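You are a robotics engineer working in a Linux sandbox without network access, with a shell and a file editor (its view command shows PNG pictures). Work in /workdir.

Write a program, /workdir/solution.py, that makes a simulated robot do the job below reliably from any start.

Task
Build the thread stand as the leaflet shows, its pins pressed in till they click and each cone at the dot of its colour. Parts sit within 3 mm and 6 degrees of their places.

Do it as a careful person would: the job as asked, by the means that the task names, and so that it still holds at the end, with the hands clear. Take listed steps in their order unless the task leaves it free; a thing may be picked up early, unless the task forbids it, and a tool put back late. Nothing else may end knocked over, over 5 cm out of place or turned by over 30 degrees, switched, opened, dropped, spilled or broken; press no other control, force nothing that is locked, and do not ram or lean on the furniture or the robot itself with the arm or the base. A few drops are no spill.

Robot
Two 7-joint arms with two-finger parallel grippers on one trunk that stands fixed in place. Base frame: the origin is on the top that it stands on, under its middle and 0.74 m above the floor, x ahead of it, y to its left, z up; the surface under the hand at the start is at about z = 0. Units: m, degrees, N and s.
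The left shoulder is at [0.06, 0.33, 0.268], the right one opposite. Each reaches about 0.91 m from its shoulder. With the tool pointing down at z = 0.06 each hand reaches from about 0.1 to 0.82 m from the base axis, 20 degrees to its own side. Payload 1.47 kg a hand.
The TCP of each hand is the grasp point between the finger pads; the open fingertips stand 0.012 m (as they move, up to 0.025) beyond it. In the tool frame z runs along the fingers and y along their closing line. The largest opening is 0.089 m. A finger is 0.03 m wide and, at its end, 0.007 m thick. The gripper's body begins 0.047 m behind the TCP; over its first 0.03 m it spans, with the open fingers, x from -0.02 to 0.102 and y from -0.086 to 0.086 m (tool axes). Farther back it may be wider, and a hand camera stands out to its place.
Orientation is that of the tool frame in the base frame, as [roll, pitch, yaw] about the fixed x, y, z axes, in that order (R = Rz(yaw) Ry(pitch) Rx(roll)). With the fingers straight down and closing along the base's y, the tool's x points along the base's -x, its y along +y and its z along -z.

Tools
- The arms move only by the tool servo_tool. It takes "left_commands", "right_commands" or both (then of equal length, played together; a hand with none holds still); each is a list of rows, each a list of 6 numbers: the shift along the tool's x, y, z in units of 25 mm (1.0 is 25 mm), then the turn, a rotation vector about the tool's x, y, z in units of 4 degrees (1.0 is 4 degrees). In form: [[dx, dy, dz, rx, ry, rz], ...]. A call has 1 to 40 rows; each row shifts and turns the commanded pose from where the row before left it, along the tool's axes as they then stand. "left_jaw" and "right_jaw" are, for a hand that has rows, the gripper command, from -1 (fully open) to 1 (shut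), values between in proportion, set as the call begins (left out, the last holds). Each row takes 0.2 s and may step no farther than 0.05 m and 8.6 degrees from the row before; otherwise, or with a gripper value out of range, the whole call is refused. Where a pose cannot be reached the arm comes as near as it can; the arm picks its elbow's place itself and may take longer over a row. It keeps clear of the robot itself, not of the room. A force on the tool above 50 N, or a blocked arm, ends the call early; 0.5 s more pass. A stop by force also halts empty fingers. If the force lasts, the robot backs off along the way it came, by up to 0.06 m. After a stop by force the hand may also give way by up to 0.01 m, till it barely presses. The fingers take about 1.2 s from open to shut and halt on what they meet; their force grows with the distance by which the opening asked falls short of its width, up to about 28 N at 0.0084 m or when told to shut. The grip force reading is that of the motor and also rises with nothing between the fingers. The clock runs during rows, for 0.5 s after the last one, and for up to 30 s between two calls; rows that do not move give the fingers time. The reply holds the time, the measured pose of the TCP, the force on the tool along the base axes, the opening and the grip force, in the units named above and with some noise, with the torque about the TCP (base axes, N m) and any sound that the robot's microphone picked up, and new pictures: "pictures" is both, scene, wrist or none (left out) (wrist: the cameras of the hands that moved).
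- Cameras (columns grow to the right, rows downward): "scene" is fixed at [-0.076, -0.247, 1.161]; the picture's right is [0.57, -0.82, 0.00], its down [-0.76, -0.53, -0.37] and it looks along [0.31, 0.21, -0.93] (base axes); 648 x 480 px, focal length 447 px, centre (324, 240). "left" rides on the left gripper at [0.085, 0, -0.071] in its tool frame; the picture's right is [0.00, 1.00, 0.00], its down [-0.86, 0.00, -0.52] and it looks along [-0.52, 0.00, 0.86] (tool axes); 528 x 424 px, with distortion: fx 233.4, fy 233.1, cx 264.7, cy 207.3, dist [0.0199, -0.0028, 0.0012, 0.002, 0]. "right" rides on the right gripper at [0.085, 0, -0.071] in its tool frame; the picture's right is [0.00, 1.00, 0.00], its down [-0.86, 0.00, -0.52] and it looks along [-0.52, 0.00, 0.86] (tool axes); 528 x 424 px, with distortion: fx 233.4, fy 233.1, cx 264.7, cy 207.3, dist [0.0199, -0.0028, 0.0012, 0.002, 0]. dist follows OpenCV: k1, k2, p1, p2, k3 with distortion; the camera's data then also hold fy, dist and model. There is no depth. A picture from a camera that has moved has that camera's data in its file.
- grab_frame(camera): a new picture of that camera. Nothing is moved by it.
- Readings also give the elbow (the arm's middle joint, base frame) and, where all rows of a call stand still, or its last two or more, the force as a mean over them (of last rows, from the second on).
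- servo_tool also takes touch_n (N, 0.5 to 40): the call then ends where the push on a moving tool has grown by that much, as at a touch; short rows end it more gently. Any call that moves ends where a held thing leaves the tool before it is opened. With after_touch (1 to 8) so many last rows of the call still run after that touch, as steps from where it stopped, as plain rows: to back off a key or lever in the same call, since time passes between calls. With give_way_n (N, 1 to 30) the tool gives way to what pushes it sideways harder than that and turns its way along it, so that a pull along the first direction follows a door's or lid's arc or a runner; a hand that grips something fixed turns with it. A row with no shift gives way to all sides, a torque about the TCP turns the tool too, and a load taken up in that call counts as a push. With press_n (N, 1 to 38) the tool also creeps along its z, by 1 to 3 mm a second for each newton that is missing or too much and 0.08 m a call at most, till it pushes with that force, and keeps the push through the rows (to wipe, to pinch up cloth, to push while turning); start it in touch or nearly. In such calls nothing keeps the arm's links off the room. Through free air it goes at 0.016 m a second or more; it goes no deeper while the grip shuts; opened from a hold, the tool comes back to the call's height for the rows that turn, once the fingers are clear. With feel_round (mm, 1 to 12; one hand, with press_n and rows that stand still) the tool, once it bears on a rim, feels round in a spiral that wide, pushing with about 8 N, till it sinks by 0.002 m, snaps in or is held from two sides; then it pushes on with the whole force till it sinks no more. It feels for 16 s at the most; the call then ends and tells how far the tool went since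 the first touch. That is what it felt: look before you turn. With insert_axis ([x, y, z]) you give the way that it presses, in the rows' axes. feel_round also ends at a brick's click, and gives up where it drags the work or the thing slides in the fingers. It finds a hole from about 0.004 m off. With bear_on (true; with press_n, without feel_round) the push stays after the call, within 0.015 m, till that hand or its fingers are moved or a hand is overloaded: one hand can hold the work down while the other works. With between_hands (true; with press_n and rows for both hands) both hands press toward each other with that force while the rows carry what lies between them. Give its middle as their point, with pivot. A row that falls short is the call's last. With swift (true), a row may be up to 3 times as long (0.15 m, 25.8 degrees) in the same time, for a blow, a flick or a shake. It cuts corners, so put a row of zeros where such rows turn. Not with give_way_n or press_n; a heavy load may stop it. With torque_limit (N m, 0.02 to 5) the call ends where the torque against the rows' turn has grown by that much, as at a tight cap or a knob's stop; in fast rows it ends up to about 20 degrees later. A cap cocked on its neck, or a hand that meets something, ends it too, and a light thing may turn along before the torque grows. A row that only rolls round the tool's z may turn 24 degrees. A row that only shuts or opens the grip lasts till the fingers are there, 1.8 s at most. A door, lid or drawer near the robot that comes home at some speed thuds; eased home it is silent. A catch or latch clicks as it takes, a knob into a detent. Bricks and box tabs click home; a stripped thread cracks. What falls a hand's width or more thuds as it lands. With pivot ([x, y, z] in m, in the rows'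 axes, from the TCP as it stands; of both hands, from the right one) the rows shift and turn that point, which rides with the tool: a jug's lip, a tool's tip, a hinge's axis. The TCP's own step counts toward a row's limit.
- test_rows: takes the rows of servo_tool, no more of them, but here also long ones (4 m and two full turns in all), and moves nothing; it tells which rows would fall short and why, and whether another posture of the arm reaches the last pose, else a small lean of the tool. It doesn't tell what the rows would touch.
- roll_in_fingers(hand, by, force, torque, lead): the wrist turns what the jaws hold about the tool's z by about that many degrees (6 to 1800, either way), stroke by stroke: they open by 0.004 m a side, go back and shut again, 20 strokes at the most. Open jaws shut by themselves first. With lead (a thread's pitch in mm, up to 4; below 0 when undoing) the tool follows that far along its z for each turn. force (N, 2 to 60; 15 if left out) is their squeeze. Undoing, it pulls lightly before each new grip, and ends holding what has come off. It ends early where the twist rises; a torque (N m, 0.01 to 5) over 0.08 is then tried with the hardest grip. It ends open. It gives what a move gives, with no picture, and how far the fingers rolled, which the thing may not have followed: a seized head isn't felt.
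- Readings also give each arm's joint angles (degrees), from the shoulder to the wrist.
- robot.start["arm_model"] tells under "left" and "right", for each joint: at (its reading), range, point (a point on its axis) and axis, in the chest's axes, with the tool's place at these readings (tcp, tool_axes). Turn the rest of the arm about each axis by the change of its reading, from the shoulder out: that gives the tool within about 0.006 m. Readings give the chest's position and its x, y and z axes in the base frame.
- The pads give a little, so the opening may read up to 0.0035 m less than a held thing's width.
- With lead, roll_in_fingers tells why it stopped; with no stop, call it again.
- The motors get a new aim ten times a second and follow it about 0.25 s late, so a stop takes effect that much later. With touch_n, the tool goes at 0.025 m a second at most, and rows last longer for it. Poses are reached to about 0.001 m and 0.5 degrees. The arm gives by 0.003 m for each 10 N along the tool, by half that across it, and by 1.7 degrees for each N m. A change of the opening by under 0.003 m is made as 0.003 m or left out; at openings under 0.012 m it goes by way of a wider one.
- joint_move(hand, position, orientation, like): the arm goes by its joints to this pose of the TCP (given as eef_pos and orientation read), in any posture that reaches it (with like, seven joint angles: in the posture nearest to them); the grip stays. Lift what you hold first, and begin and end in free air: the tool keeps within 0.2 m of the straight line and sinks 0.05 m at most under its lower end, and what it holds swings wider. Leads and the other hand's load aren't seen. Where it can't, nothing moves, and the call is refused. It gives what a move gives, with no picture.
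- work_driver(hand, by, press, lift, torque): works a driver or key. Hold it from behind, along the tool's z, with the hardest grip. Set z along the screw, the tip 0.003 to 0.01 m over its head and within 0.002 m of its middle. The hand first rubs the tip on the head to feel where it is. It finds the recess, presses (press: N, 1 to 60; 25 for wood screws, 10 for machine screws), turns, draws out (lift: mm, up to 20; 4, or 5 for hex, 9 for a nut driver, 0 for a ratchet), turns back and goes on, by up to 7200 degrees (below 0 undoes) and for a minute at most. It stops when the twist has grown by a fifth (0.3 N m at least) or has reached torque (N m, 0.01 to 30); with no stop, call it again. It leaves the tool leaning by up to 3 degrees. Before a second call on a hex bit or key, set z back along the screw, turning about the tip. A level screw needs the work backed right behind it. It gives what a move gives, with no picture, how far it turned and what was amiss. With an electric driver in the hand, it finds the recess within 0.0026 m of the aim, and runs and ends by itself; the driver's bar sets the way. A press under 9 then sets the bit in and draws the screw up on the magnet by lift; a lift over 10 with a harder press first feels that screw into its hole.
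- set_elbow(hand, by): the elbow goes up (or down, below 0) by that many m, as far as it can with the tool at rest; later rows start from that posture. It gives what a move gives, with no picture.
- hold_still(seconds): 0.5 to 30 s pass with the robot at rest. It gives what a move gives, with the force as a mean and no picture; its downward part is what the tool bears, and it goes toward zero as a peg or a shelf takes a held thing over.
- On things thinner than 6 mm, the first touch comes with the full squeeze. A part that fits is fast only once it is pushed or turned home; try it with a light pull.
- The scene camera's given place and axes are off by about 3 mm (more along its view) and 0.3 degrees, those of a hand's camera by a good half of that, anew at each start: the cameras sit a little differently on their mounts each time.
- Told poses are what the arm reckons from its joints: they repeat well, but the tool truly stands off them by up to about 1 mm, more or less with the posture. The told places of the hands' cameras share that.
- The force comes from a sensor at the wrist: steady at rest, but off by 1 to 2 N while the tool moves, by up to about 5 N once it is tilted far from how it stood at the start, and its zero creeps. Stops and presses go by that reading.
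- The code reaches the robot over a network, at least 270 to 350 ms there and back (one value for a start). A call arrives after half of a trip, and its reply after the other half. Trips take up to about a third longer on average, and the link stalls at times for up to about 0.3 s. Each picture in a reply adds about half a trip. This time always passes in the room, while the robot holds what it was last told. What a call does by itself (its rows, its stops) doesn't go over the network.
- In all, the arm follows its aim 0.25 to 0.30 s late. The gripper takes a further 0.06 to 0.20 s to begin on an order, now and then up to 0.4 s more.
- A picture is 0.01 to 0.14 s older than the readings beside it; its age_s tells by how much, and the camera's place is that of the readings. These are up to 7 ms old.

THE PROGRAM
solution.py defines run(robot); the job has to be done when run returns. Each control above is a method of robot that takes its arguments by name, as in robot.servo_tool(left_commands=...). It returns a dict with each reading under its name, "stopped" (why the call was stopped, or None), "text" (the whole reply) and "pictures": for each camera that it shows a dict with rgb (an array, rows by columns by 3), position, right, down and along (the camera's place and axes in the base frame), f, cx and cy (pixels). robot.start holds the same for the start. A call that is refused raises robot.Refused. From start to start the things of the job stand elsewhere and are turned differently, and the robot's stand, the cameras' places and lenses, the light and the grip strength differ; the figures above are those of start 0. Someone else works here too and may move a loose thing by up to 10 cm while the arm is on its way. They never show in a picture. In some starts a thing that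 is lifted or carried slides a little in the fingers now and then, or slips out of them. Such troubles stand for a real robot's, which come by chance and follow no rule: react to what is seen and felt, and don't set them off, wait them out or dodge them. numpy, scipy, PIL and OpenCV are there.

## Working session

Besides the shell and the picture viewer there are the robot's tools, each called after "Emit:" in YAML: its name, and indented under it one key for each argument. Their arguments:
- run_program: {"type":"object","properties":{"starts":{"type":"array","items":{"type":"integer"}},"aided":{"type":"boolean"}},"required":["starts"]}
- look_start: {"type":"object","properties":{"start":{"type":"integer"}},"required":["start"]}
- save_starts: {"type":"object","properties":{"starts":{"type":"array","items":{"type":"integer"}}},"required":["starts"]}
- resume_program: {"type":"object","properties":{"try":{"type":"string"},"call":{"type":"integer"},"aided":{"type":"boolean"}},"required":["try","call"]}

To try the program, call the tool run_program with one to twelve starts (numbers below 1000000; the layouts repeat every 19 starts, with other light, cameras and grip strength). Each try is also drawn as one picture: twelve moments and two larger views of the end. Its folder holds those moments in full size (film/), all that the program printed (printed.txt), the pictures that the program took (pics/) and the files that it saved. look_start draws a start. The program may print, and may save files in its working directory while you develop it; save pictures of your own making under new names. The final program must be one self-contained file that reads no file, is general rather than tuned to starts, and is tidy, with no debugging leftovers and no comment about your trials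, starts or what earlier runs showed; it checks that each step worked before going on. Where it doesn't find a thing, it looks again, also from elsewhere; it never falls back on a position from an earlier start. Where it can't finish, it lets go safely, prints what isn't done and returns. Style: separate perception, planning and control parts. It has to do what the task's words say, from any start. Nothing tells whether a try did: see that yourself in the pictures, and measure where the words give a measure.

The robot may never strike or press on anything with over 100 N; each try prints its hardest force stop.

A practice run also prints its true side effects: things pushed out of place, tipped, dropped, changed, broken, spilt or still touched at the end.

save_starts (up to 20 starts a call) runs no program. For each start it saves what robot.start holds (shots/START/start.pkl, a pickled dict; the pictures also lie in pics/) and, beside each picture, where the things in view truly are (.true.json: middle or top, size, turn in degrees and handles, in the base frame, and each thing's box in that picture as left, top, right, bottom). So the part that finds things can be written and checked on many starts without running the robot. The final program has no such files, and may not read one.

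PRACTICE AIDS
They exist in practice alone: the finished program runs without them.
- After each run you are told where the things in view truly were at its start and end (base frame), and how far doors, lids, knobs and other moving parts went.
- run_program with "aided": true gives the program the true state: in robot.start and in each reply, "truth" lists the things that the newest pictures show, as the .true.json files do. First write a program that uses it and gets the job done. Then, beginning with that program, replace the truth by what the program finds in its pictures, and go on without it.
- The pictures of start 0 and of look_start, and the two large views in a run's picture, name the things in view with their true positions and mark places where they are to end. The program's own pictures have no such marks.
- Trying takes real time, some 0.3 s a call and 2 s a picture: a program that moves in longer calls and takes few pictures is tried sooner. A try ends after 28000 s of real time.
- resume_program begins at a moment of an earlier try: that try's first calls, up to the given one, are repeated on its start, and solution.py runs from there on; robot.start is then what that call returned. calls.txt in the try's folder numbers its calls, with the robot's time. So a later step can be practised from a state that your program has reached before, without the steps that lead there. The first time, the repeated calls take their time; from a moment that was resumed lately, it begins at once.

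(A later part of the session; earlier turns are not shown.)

View /workdir/runs/031_start196/film.png

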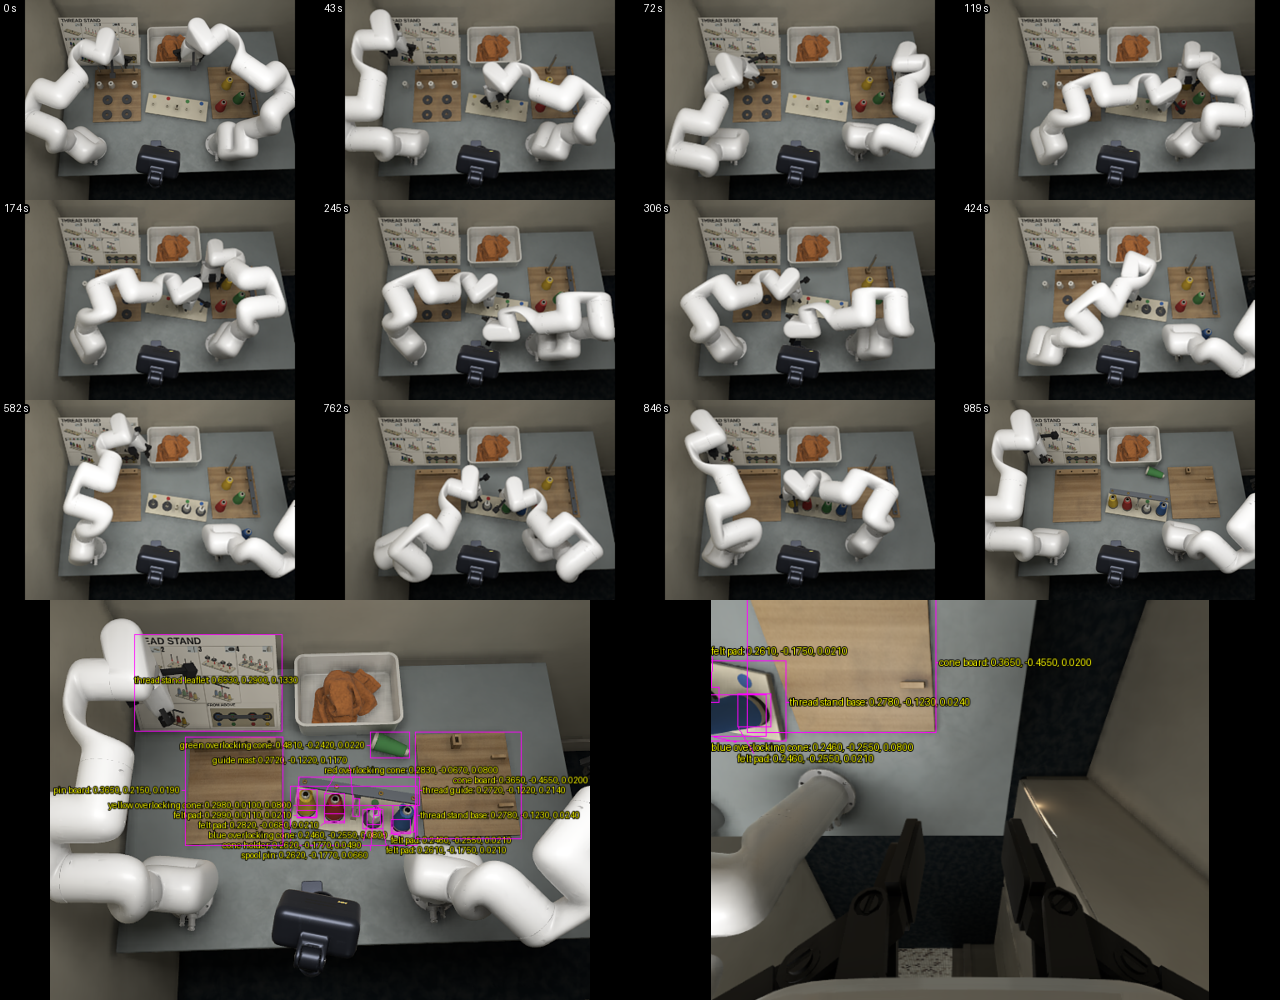

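```bash
cd /workdir; ls dev; wc -l dev/p*.py
```

```text
all.sh
cam.py
carry.py
chk.py
cs.py
dbg.py
ed.py
evc.py
evc2.py
evc3.py
evh.py
evheld.py
evp.py
evp2.py
evpad.py
evr.py
evr2.py
evtop.py
evtop2.py
extract.py
fake.py
final.py
final015.py
final024.py
final029.py
final031.py
flip.py
flip2.py
grab.py
heldset.py
hull.py
kin0.py
l17.py
lay.py
mk.sh
mont.py
old3
p0_head.py
p1_geom.py
p2_arm.py
p3a_view.py
p3b_parts.py
p3c_find.py
p3d_scene.py
p4_plan.py
p4b_grips.py
p5_control.py
p5b_crew.py
p6_survey.py
p7_job.py
padcases.pkl
pics.py
py
rect.py
rp.py
sol017.py
sol018.py
sol019.py
sol020.py
sol021.py
sol022.py
sol023.py
sol028.py
stress.py
t1.py
t2.py
t3.py
t4.py
t5.py
tf.sh
tr.sh
trace.py
vt.py
why.py
x1.py
x2.py
x2all.py
x3.py
x3all.py
x4.py
x4all.py
x5.py
x5all.py
x6.py
x6all.py
x7.py
x7all.py
xlib.py
xlib2.py
xlib3.py
xup.py
     5 dev/p0_head.py
   145 dev/p1_geom.py
   198 dev/p2_arm.py
   328 dev/p3a_view.py
   176 dev/p3b_parts.py
   281 dev/p3c_find.py
   330 dev/p3d_scene.py
   244 dev/p4_plan.py
   284 dev/p4b_grips.py
   151 dev/p5_control.py
   167 dev/p5b_crew.py
   163 dev/p6_survey.py
   440 dev/p7_job.py
    15 dev/pics.py
  2927 total
```

```bash
cd /workdir; ls runs/ | tail -5; ls runs/031*; cat dev/pics.py
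```

```text
031_start197
031_start198
031_start199
031_start200
031_start201
runs/031_start190:
calls.txt
film
film.png
pics
printed.txt
solution.py

runs/031_start191:
calls.txt
film
film.png
pics
printed.txt
solution.py

runs/031_start192:
calls.txt
film
film.png
pics
printed.txt
solution.py

runs/031_start193:
calls.txt
film
film.png
pics
printed.txt
solution.py

runs/031_start194:
calls.txt
film
film.png
pics
printed.txt
solution.py

runs/031_start195:
calls.txt
film
film.png
pics
printed.txt
solution.py

runs/031_start196:
calls.txt
film
film.png
pics
printed.txt
solution.py

runs/031_start197:
calls.txt
film
film.png
pics
printed.txt
solution.py

runs/031_start198:
calls.txt
film
film.png
pics
printed.txt
solution.py

runs/031_start199:
calls.txt
film
film.png
pics
printed.txt
solution.py

runs/031_start200:
calls.txt
film
film.png
pics
printed.txt
solution.py

runs/031_start201:
calls.txt
film
film.png
pics
printed.txt
solution.py
import sys, json
from PIL import Image, ImageDraw
d='/workdir/runs/'+sys.argv[1]+'/pics/'
import glob,os
lo,hi=int(sys.argv[2]),int(sys.argv[3])
names=[os.path.basename(f)[:-4] for f in sorted(glob.glob(d+'*.png')) if lo<=int(os.path.basename(f)[:3])<=hi]
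cols=int(sys.argv[4]) if len(sys.argv)>4 else 4
sc=float(sys.argv[5]) if len(sys.argv)>5 else 0.75
W,H=int(528*sc),int(424*sc)
im=Image.new('RGB',(W*cols,H*((len(names)+cols-1)//cols)))
for i,n in enumerate(names):
    p=Image.open(d+n+'.png').convert('RGB').resize((W,H)); ImageDraw.Draw(p).text((5,5),n,fill=(255,255,0))
    im.paste(p,((i%cols)*W,(i//cols)*H))
    j=json.load(open(d+n+'.json')); print(n,[round(x,3) for x in j['position']],end='; ')
im.save('/workdir/view/a.png')
```

```bash
cd /workdir; python3 dev/pics.py 031_start196 438 475 5 0.6; echo; sed -n 385,450p runs/031_start196/calls.txt | cut -c1-200; cat runs/031_start196/printed.txt | tail -30
```

```text
440_right [0.214, -0.003, 0.252]; 441_right [0.214, -0.003, 0.272]; 443_right [0.576, -0.435, 0.335]; 444_right [0.576, -0.435, 0.305]; 445_right [0.575, -0.435, 0.25]; 449_right [0.357, -0.137, 0.386]; 459_right [0.356, -0.138, 0.328]; 460_left [0.048, -0.122, 0.177]; 461_right [0.356, -0.138, 0.315]; 462_left [0.048, -0.122, 0.177]; 463_right [0.357, -0.138, 0.302]; 464_left [0.048, -0.122, 0.177]; 469_right [0.357, -0.138, 0.258]; 470_left [0.048, -0.122, 0.177]; 472_right [0.356, -0.138, 0.318]; 473_right [0.356, -0.138, 0.338]; 
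385 839.5 s servo_tool
386 842.0 s servo_tool
387 846.5 s servo_tool
388 848.2 s servo_tool
389 850.4 s servo_tool
390 852.1 s servo_tool
391 856.0 s joint_move
392 857.9 s servo_tool
393 859.7 s servo_tool
394 863.6 s servo_tool
395 865.9 s servo_tool
396 868.2 s servo_tool
397 870.7 s joint_move
398 872.1 s servo_tool
399 875.6 s servo_tool
400 889.4 s joint_move
401 890.9 s joint_move
402 892.3 s joint_move
403 894.5 s joint_move
404 896.0 s joint_move
405 897.6 s joint_move
406 899.6 s joint_move
407 900.9 s servo_tool
408 902.4 s servo_tool
409 904.2 s servo_tool
410 905.8 s servo_tool
411 907.6 s servo_tool
412 909.1 s servo_tool
413 911.5 s servo_tool
414 912.6 s servo_tool
415 915.2 s servo_tool
416 917.4 s servo_tool
417 918.7 s servo_tool
418 920.2 s servo_tool
419 923.1 s servo_tool
420 925.0 s servo_tool
421 926.7 s servo_tool
422 928.9 s joint_move
423 931.8 s joint_move
424 934.4 s servo_tool
425 936.5 s servo_tool
426 940.3 s servo_tool
427 942.6 s servo_tool
428 944.9 s servo_tool
429 947.4 s joint_move
430 948.7 s servo_tool
431 950.0 s servo_tool
432 951.9 s joint_move
433 953.2 s servo_tool
434 954.7 s servo_tool
435 956.5 s servo_tool
436 958.1 s servo_tool
437 960.0 s servo_tool
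438 961.5 s servo_tool
439 963.8 s servo_tool
440 964.8 s servo_tool
441 967.4 s servo_tool
442 968.6 s servo_tool
443 970.3 s servo_tool
444 972.2 s servo_tool
445 974.0 s servo_tool
446 978.0 s joint_move
447 981.7 s joint_move
448 984.6 s joint_move
spool pin 1: done
spool pin 2: done
spool pin 3: done
spool pin 4: done
felt pad 1: done
felt pad 2: done
felt pad 3: done
felt pad 4: done
cone holder 1: done
cone holder 2: done
cone holder 3: done
cone holder 4: done
cone 1: done
cone 2: done
cone 3: done
cone 4: done
mast: done
guide: done
The thread stand is built.
```

View /workdir/view/a.png

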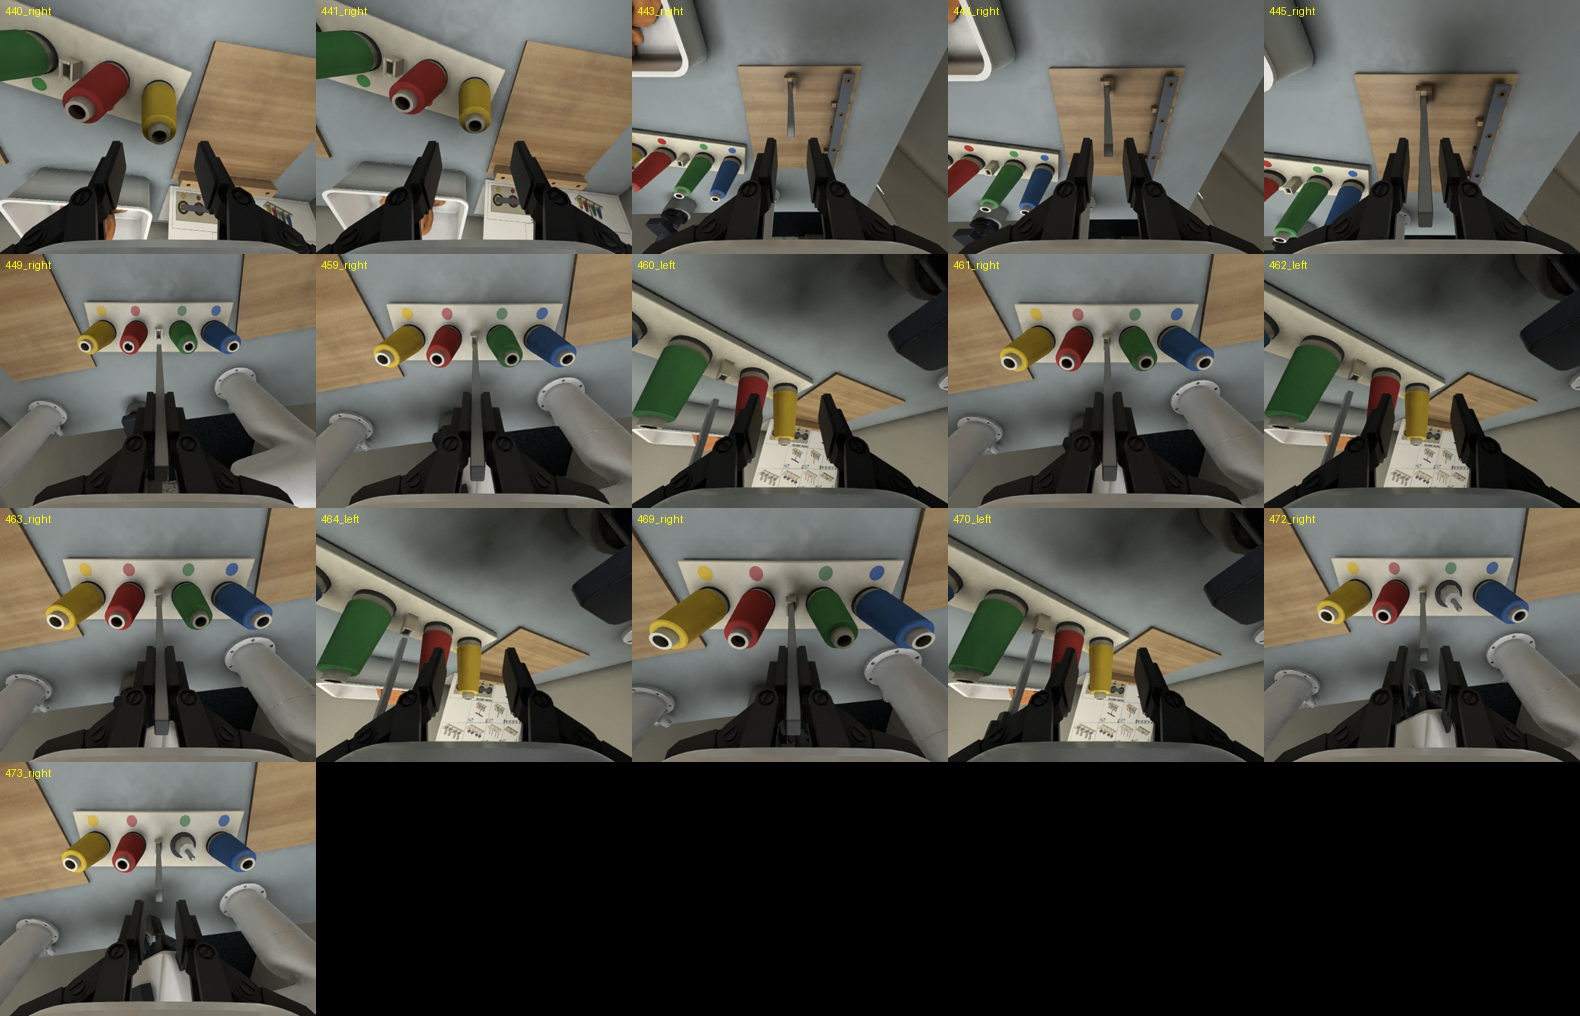

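```bash
cd /workdir; python3 dev/pics.py 031_start196 469 484 3 1.0; ls runs/031_start196/film; sed -n 1,440p dev/p7_job.py
```

```text
469_right [0.357, -0.138, 0.258]; 470_left [0.048, -0.122, 0.177]; 472_right [0.356, -0.138, 0.318]; 473_right [0.356, -0.138, 0.338]; 476_right [0.451, -0.556, 0.241]; 477_right [0.451, -0.556, 0.171]; 478_right [0.451, -0.556, 0.116]; 483_right [0.29, -0.038, 0.364]; 00_0s.png
01_43s.png
02_72s.png
03_119s.png
04_174s.png
05_245s.png
06_306s.png
07_424s.png
08_582s.png
09_762s.png
10_846s.png
11_985s.png
# =====================================================================================
# The job: taking parts and changing the grip on them
# =====================================================================================

TOUCH = 5  # N


class Handler:
    """Gets a part into a hand, in a grip with which it can be built in."""

    def __init__(self, crew, survey):
        self.crew, self.survey, self.scene = crew, survey, crew.scene

    def fetch(self, step):
        """Returns the arm that holds a part for the step."""
        for _ in range(8):
            arm = next((arm for arm in self.crew.arms if arm.held), None)
            if arm is None:
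                self.pick_up(self.survey.find(step.kind, step.hue, self.scene.base @ step.pose().p))
            elif (arm.held.kind, arm.held.hue) != (step.kind, step.hue):
                self.put_down(arm)
            elif arm.grip.is_final:
                return arm
            elif not self.hand_over(arm):
                self.put_down(arm)
        raise Stuck(f"no grip on the {step.kind.name} serves")

    def plan_pick(self, thing):
        """(arm, stroke) of the best way to pick a part up, or None."""
        plans, levels = [], self.scene.levels_under(thing)
        for play, final in itertools.product(PLAYS, (True, False)):
            strokes = picking_strokes(thing, levels, play, final)
            for arm in self.crew.nearest_first(thing.middle):
                plans += [(arm, stroke) for stroke in [self.crew.plan(arm, strokes, [thing])] if stroke]
                if any(stroke.cost < 4 for _, stroke in plans):
                    break
            if any(stroke.cost < (8 if final else 16) for _, stroke in plans):
                break
        return min(plans, key=lambda plan: plan[1].cost, default=None)

    def pick_up(self, things):
        """Takes the first of the parts that a hand can get at. Failing that, takes what is in the way, or shoves.

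        A part that lies on the base goes before any other, lest it be built over."""
        things = [thing for thing in things if PLATE_TOP in self.scene.levels_under(thing)] or things
        for thing in itertools.chain(things, self.blockers(things[0])):
            plan = self.plan_pick(thing)
            if plan:
                return self.take(*plan, thing)
        return self.shove(things[0])

    def blockers(self, thing):
        """The loose parts without which a hand could get at a part."""
        neighbours = [other for other in self.scene.loose if other is not thing and other.rest != IN_SLOT
                      and norm(other.middle - thing.middle) < 0.1 + other.kind.half_length + thing.kind.half_length]
        neighbours.sort(key=lambda other: norm(other.middle - thing.middle))
        for count in range(1, len(neighbours) + 1):
            with self.scene.without(neighbours[:count]):
                is_free = self.plan_pick(thing)
            if is_free:
                yield from reversed(neighbours[:count])
                return

    def shove(self, thing):
        """Pushes a lying part, or drags a pad, away from what it lies against."""
        crew, scene = self.crew, self.scene
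        is_long = thing.rest == "lying" or not thing.kind.is_round and thing.rest in thing.kind.rests
        with scene.without([thing]):
            strokes = [stroke for level in scene.levels_under(thing) if is_long
                       for stroke in shoving_strokes(thing, level, scene.room_at)]
            strokes += dragging_strokes(thing, scene.ways_out(thing)) if thing.kind is PAD else []
            plans = [(arm, crew.plan(arm, strokes, least=0.0005)) for arm in crew.arms]
        arm, stroke = min(plans, key=lambda plan: plan[1].cost if plan[1] else np.inf)
        if stroke is None:
            self.survey.note_missed(thing)
            raise Stuck(f"neither hand can get at the {thing.kind.name}")
        crew.begin(arm, stroke)
        planned = frame_of(thing)
        self.sight([crew.look(arm, opening=0.0)], thing)
        _, start, *path, _ = [frame_of(thing) @ planned.inv() @ pose for pose in stroke.poses]
        if arm.feel_to(start, TOUCH) < 0.003:
            self.survey.note_gone(thing)
            for pose in path:
                if arm.feel_to(pose, TOUCH) > 0.003:
                    break
        crew.rise()

    def sight(self, views, thing):
        """Fits a loose part to close views; raises if it, or anything else in view, is not where it was.

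        An upright rod still fits half way when its board has been moved along the line of sight."""
        for gone in self.scene.check(views[-1], thing):
            self.survey.note_gone(gone)
        seen = self.scene.sight_loose(views, thing, 0.004, self.scene.screens(thing))
        if seen.support >= (SURE if thing.rest == IN_SLOT and not self.survey.has_missed(thing) else DOUBTFUL):
            thing.pose = seen.pose
        elif seen.seen >= 0.2 * len(thing.kind.outline):
            self.survey.note_missed(thing)
        if self.survey.lost:
            raise Stuck(f"a {self.survey.lost[0][0].name} is not where it was")

    def take(self, arm, stroke, thing):
        """Runs a picking stroke: closes in on the part by sight, grips it, and lifts it."""
        crew, grip = self.crew, stroke.grip
        thing.pose = stroke.work @ grip.pose.inv()
        crew.begin(arm, stroke, [thing])
        views = [crew.look(arm, opening=grip.opening)]
        self.sight(views, thing)
        at = thing.pose @ grip.pose
        views.append(crew.look(arm, at.shifted(-0.055 * at.axis), step=0.02))
        self.sight(views, thing)
        stroke = pick_stroke(thing, grip)
        if not crew.can_run(arm, stroke, [thing]):
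            raise Stuck(f"the {thing.kind.name} lies otherwise than it seemed from afar")
        _, at, lifted = stroke.poses
        try:
            if arm.feel_to(at, TOUCH, wait=1, pictures="wrist") > 0.003:
                raise Stuck(f"the fingers met something on their way to the {thing.kind.name}")
            seen = refit([crew.view(arm)], thing, 0.002, screens=self.scene.screens(thing))
            if seen.support < 0.25 and seen.seen >= 12 or norm(seen.middle - thing.middle) > 0.005:
                raise Stuck(f"the {thing.kind.name} is not between the fingers")
            self.close_on(arm, thing, grip)
        except Stuck:
            if thing.rest not in (IN_BASE, DROPPED):
                self.survey.note_missed(thing)
            arm.servo(arm.aim, opening=grip.opening, wait=1)
            arm.feel_to(arm.aim.shifted(-0.06 * arm.aim.axis), 20)
            raise
        self.scene.loose.remove(thing)
        arm.move(lifted, step=0.02)

    def close_on(self, arm, thing, grip):
        if not arm.close(thing.kind, grip.hold.width):
            raise Stuck(f"the fingers did not close on the {thing.kind.name}")
        off = (thing.pose @ grip.pose).inv() @ arm.pose.p
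        arm.held, arm.grip = thing, replace(grip, pose=grip.pose @ Pose(off * vec(1, 0, 1)))

    def hand_over(self, giver):
        """Passes the held part to the other hand; False if there is no way to do so."""
        crew, taker = self.crew, self.crew.other(giver)
        plans = []
        for give, take in itertools.islice(meeting_strokes(giver.hand, giver.held.kind, giver.grip), 54):
            give = crew.plan(giver, [replace(give, tool=giver.hull())], least=0.02)
            if give:
                load = replace(giver.held, pose=give.work @ giver.grip.pose.inv())
                beside = arm_spheres(giver.hand, give.postures[1], hand_spheres(giver.opening))
                take = crew.plan(taker, [take], [load], beside)
                plans += [(give, take)] if take else []
            if len(plans) > 5:
                break
        if not plans:
            return False
        give, take = min(plans, key=lambda plan: plan[0].cost + plan[1].cost)
        crew.begin(giver, give)
        crew.begin(taker, take)
        self.take_from(giver, taker, take.grip)
        giver.release()
        giver.move(giver.aim.shifted(-0.08 * giver.aim.axis), step=0.015)
        return True

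    def take_from(self, giver, taker, grip):
        crew = self.crew
        views = [crew.look(giver), crew.look(taker, opening=grip.opening)]
        thing = refit_held(views, giver.load, giver.grip_frame)
        thing = thing if thing.support >= DOUBTFUL else giver.load
        at = thing.pose @ grip.pose
        try:
            taker.move(at.shifted(-0.09 * at.axis))
            if taker.feel_to(at, TOUCH) > 0.003:
                raise Stuck(f"the fingers met something on their way to the {thing.kind.name}")
            self.close_on(taker, thing, grip)
        except Stuck:
            taker.servo(taker.aim, opening=grip.opening, wait=1)
            taker.move(at.shifted(-0.11 * at.axis), step=0.015)
            raise

    def lay_aside(self, arm):
        if arm.held:
            self.put_down(arm)

    def put_down(self, arm):
        """Lays the held part in an open place."""
        crew, kind = self.crew, arm.held.kind
        spots = self.scene.open_spots(kind, SHOULDER[arm.hand] * vec(0, 0.7, 0) + 0.34 * EX)
        stroke = crew.plan(arm, resting_strokes(spots, kind, arm.grip), least=0.001)
        if stroke is None:
            raise Stuck(f"there is no place to put the {kind.name} down")
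        crew.begin(arm, stroke)
        arm.move(stroke.work.raised(0.025), step=0.015)
        arm.feel_to(stroke.work.raised(-0.005), 3, 0.003)
        self.survey.note_dropped(arm.load)
        arm.release()
        for pose in retreat_from(arm.aim):
            arm.move(pose, step=0.015)


# =====================================================================================
# The job: building
# =====================================================================================

ATTEMPTS = 10
ATTEMPTS_IN_ONE_GRIP = 4
HOVERS = (0.04, 0.027, 0.014)  # heights over its place at which a held part is sighted
PIN_PUSHES = (14, 26, 38)  # N, one after the other until the pin clicks
PECKS = [vec(0, 0, 0)] + [rot_z(k * 2.4) @ EX * 0.0011 * np.sqrt(k + 1) for k in range(1, 9)]


class Builder:
    """Carries out the steps one by one, and tries a step anew where it fails."""

    def __init__(self, robot):
        self.scene = Scene()
        self.crew = Crew(robot, self.scene)
        self.survey = Survey(self.crew)
        self.handler = Handler(self.crew, self.survey)

    def carry_out(self, step):
        self.crew.tried, taken = [], []
        for arm in self.crew.arms:
            arm.heard_click = False
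        for attempt in range(ATTEMPTS):
            try:
                if not self.scene.is_built(step.kind, step.x) and not self.has_fallen_into_place(step):
                    arm = self.handler.fetch(step)
                    taken.append(arm.held)
                    if taken.count(arm.held) == ATTEMPTS_IN_ONE_GRIP + 1:
                        self.handler.put_down(arm)
                        arm = self.handler.fetch(step)
                    self.build_in(arm, step, attempt > 0)
                print(f"{step}: done")
                return
            except NotFound:
                raise
            except Stuck as trouble:
                print(f"{step}: {trouble}")
                self.recover(trouble)
        raise Stuck(f"{ATTEMPTS} attempts at the {step} have failed")

    def recover(self, trouble):
        for _ in range(3):
            try:
                if isinstance(trouble, Slipped):
                    self.survey.note_dropped(trouble.arm.load)
                    trouble.arm.release()
                return self.crew.rise()
            except Stuck as further:
                trouble = further

    def has_fallen_into_place(self, step):
        """Whether a part that was lost over its place is in it; a pin has to have clicked."""
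        scene, thing = self.scene, Thing(step.kind, step.pose(), hue=step.hue)
        middle = thing.placed(scene.base).middle
        elsewhere = [(kind, point) for kind, point in self.survey.lost
                     if kind is not step.kind or norm((point - middle)[:2]) > 0.05]
        if len(elsewhere) == len(self.survey.lost):
            return False
        scene.built.append(thing)
        try:
            if step.kind is PIN:
                arrived = any(arm.heard_click for arm in self.crew.arms)
            else:
                views = self.survey.views_across(middle)
                arrived = bool(views) and scene.sight_built(views, thing).support >= (SURE if step.is_tight else 0.42)
        finally:
            scene.built.remove(thing)
        if arrived:
            scene.built.append(thing)
            scene.forget_unsure(step.kind)
            self.survey.lost = elsewhere
        return arrived

    def sight_base(self, views, screens):
        """The base's pose as close views show it; raises if it has to be found anew."""
        seen = self.scene.sight_base(views, screens)
        if seen.seen < 30:
            return self.scene.base
        if seen.support < DOUBTFUL:
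            self.survey.lost.append((BASE, self.scene.base.p))
            raise Stuck("the base is not where it was")
        self.scene.move_fixture(BASE, seen.pose)
        return seen.pose

    def gauge(self, arm, step):
        """Feels how far a held rod has slid in the fingers, by setting it lightly on the plate beside its place."""
        stroke = self.crew.plan(arm, [stroke for y in (-0.026, 0.026) for stroke in
                                      building_strokes(self.scene.base @ Pose((0, y, 0)), step, arm.grip)])
        if stroke:
            self.crew.begin(arm, stroke)
            arm.feel_to(stroke.work.raised(-0.012), TOUCH, 0.003)
            arm.correct_grip(arm.load.pose.raised(PLATE_TOP - arm.load.pose.p[2]))
            self.crew.rise()

    def build_in(self, arm, step, is_wary):
        crew, scene = self.crew, self.scene
        self.survey.look_for_lost()
        if is_wary and step.kind in SLOTS:
            self.gauge(arm, step)
        near = scene.at_station(step.x)
        stroke = crew.plan(arm, building_strokes(scene.base, step, arm.grip), near)
        if stroke is None:
            self.handler.put_down(arm)
            raise Stuck(f"the {arm.hand} hand cannot get to the place")
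        seat = scene.base.inv() @ stroke.work @ arm.grip.pose.inv()
        crew.begin(arm, stroke, near)
        base = self.sight_base([crew.look(arm)], arm.load.solids)
        arm.move((base @ seat @ arm.grip.pose).raised(step.depth + HOVERS[0]), step=0.015, touch_n=TOUCH)
        watcher = None
        if is_wary or step.is_tight:
            watcher = crew.post_watcher(arm, base @ vec(step.x, 0, step.mouth), stroke, scene.covers(*near))
        at, offset = self.align(arm, watcher, step, seat)
        if step.kind is PIN:
            self.press_in(arm, step, at)
        else:
            self.slip_on(arm, step, at, offset)
        if step.kind is MAST:
            self.check_foot(arm, watcher)
        thing = replace(arm.held, pose=seat.raised(-step.drop), rest="standing")
        scene.built.append(thing)
        self.verify(step, thing, self.let_go(arm))

    def let_go(self, arm):
        """Opens the hand and takes it away; returns views of the part that it leaves."""
        middle = arm.load.middle
        arm.release()
        try:
            return [self.crew.look(arm, pose, step=0.015) for pose in retreat_from(arm.aim)]
        except Stuck:
            self.crew.rise()
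            return self.survey.views_across(middle) or [self.crew.look(arm)]

    def watch(self, arm, watcher, target=None):
        """Views of the held part over the base, by the own camera and by the watcher's; brings the base up to date."""
        views = [self.crew.look(arm, target, step=0.01, touch_n=TOUCH)]
        base = self.sight_base(views, arm.load.solids)
        if watcher:
            view = self.crew.look(watcher)
            views += [view] if self.scene.anchor(view, base, arm.load.solids) else []
        return views

    def align(self, arm, watcher, step, seat):
        """Sights the held part against changing backgrounds as it comes down, and brings it over its place.

        Returns the tool's pose with the part at its seat, and how far the rod that it goes on leans aside."""
        scene, sightings, offset = self.scene, [], vec(0, 0, 0)
        for hover in HOVERS:
            views = self.watch(arm, watcher, (scene.base @ seat @ arm.grip.pose).raised(step.depth + hover))
            if not sightings and step.kind not in SLOTS:
                offset = scene.sight_top(views, scene.at_station(step.x)[0], arm.load.solids)
            sightings += [(view, arm.pose) for view in views]
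        seen = refit_held([view.moved(arm.pose @ then.inv()) for view, then in sightings], arm.load, arm.grip_frame)
        if seen.support >= 0.45:
            arm.correct_grip(seen.pose)
        if not arm.grip.is_final:
            raise Stuck("it has slid too far in the fingers")
        at = scene.base @ seat @ arm.grip.pose
        arm.move(at.raised(step.depth + HOVERS[-1]).shifted(offset), step=0.01)
        return at, offset

    def check_foot(self, arm, watcher):
        """Raises if the held mast has gone down beside its socket, where it gets just as deep as in it."""
        views = self.watch(arm, watcher)
        seen = refit_held(views, arm.load, arm.grip_frame, self.scene.screens())
        if len(views) > 1 and seen.support >= SURE and norm((seen.pose.p - self.scene.base.p)[:2]) > 0.008:
            arm.correct_grip(seen.pose)
            raise Stuck("it has gone down beside its socket")

    def slip_on(self, arm, step, at, offset):
        """Lowers the held part into its place, trying places close by where it does not drop in.

        A loose part that is well down its pin may stop short by as much as it has slid in the fingers."""
        for peck in PECKS:
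            mouth = at.raised(step.depth).shifted(offset + peck)
            arm.move(mouth.raised(0.007))
            if arm.feel_to(mouth.raised(-0.008), TOUCH, 0.002) < 0.002:
                break
            arm.move(arm.aim.raised(0.006))
        else:
            raise Stuck("it does not go in")
        below = at.shifted(peck / 2).raised(-0.002)
        if arm.feel_to(below, TOUCH) > 0.005 and arm.feel_to(below, 12) > (0.009 if step.is_tight else 0.025):
            raise Stuck("it does not go all the way down")

    def press_in(self, arm, step, at):
        """Feels the pin into its hole and pushes until it clicks, if need be with the palm."""
        arm.heard_click = False
        arm.move(at.raised(step.depth + 0.004))
        left = arm.feel_to(at.raised(-0.002), TOUCH, 0.003) - 0.002
        if not arm.heard_click and not 0 < left < step.depth + 0.003:
            raise Stuck("the pin has missed its hole")
        if left > step.depth - 0.0055 and not arm.feel_round(4, 10):
            raise Stuck("the pin does not go in")
        lowest = 0.061 if arm.grip.lean < 10 else at.p[2] - 0.012
        for force in PIN_PUSHES:
            if not arm.heard_click:
                self.set_upright(arm, at)
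                arm.feel_to(arm.aim.raised(lowest - arm.aim.p[2]), force, 0.003)
        if not arm.heard_click and not arm.holds_fast():
            raise Stuck("the pin does not click")
        self.set_upright(arm, at)

    def set_upright(self, arm, at):
        """Brings the fingers back over the hole that the held pin's foot is in."""
        aside = (at.p - arm.pose.p) * vec(1, 1, 0)
        if norm(aside) > 0.01 and not arm.heard_click:
            raise Stuck("the pin has gone down beside its hole")
        if norm(aside) > 0.002:
            arm.feel_to(arm.aim.shifted(0.75 * aside), 8, 0.001)

    def verify(self, step, thing, views):
        """Raises unless the views show a part that has just been let go in its place; a pin has clicked."""
        seen = self.scene.sight_built(views, thing)
        if step.kind is not PIN and seen.seen >= 30 and seen.support < (SURE if step.is_tight else 0.3):
            self.scene.built.remove(thing)
            self.survey.note_dropped(thing.placed(self.scene.base))
            raise Stuck("it has not stayed in its place")

    def stand_back(self):
        """Lays down whatever is still held and takes both hands away from the work."""
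        for arm in self.crew.arms:
            for action in (self.handler.lay_aside, self.crew.withdraw):
                try:
                    action(arm)
                except Stuck as trouble:
                    print(f"standing back: {trouble}")
                    self.recover(trouble)


def run(robot):
    builder = Builder(robot)
    steps = None
    try:
        builder.survey.take_stock()
        steps = building_steps(builder.scene.dot_hues)
        while steps:
            builder.carry_out(steps[0])
            steps.pop(0)
        print("The thread stand is built.")
    except Stuck as trouble:
        print(f"Giving up: {trouble}. Not done: {', '.join(map(str, steps)) if steps else 'all steps'}.")
    builder.stand_back()
```

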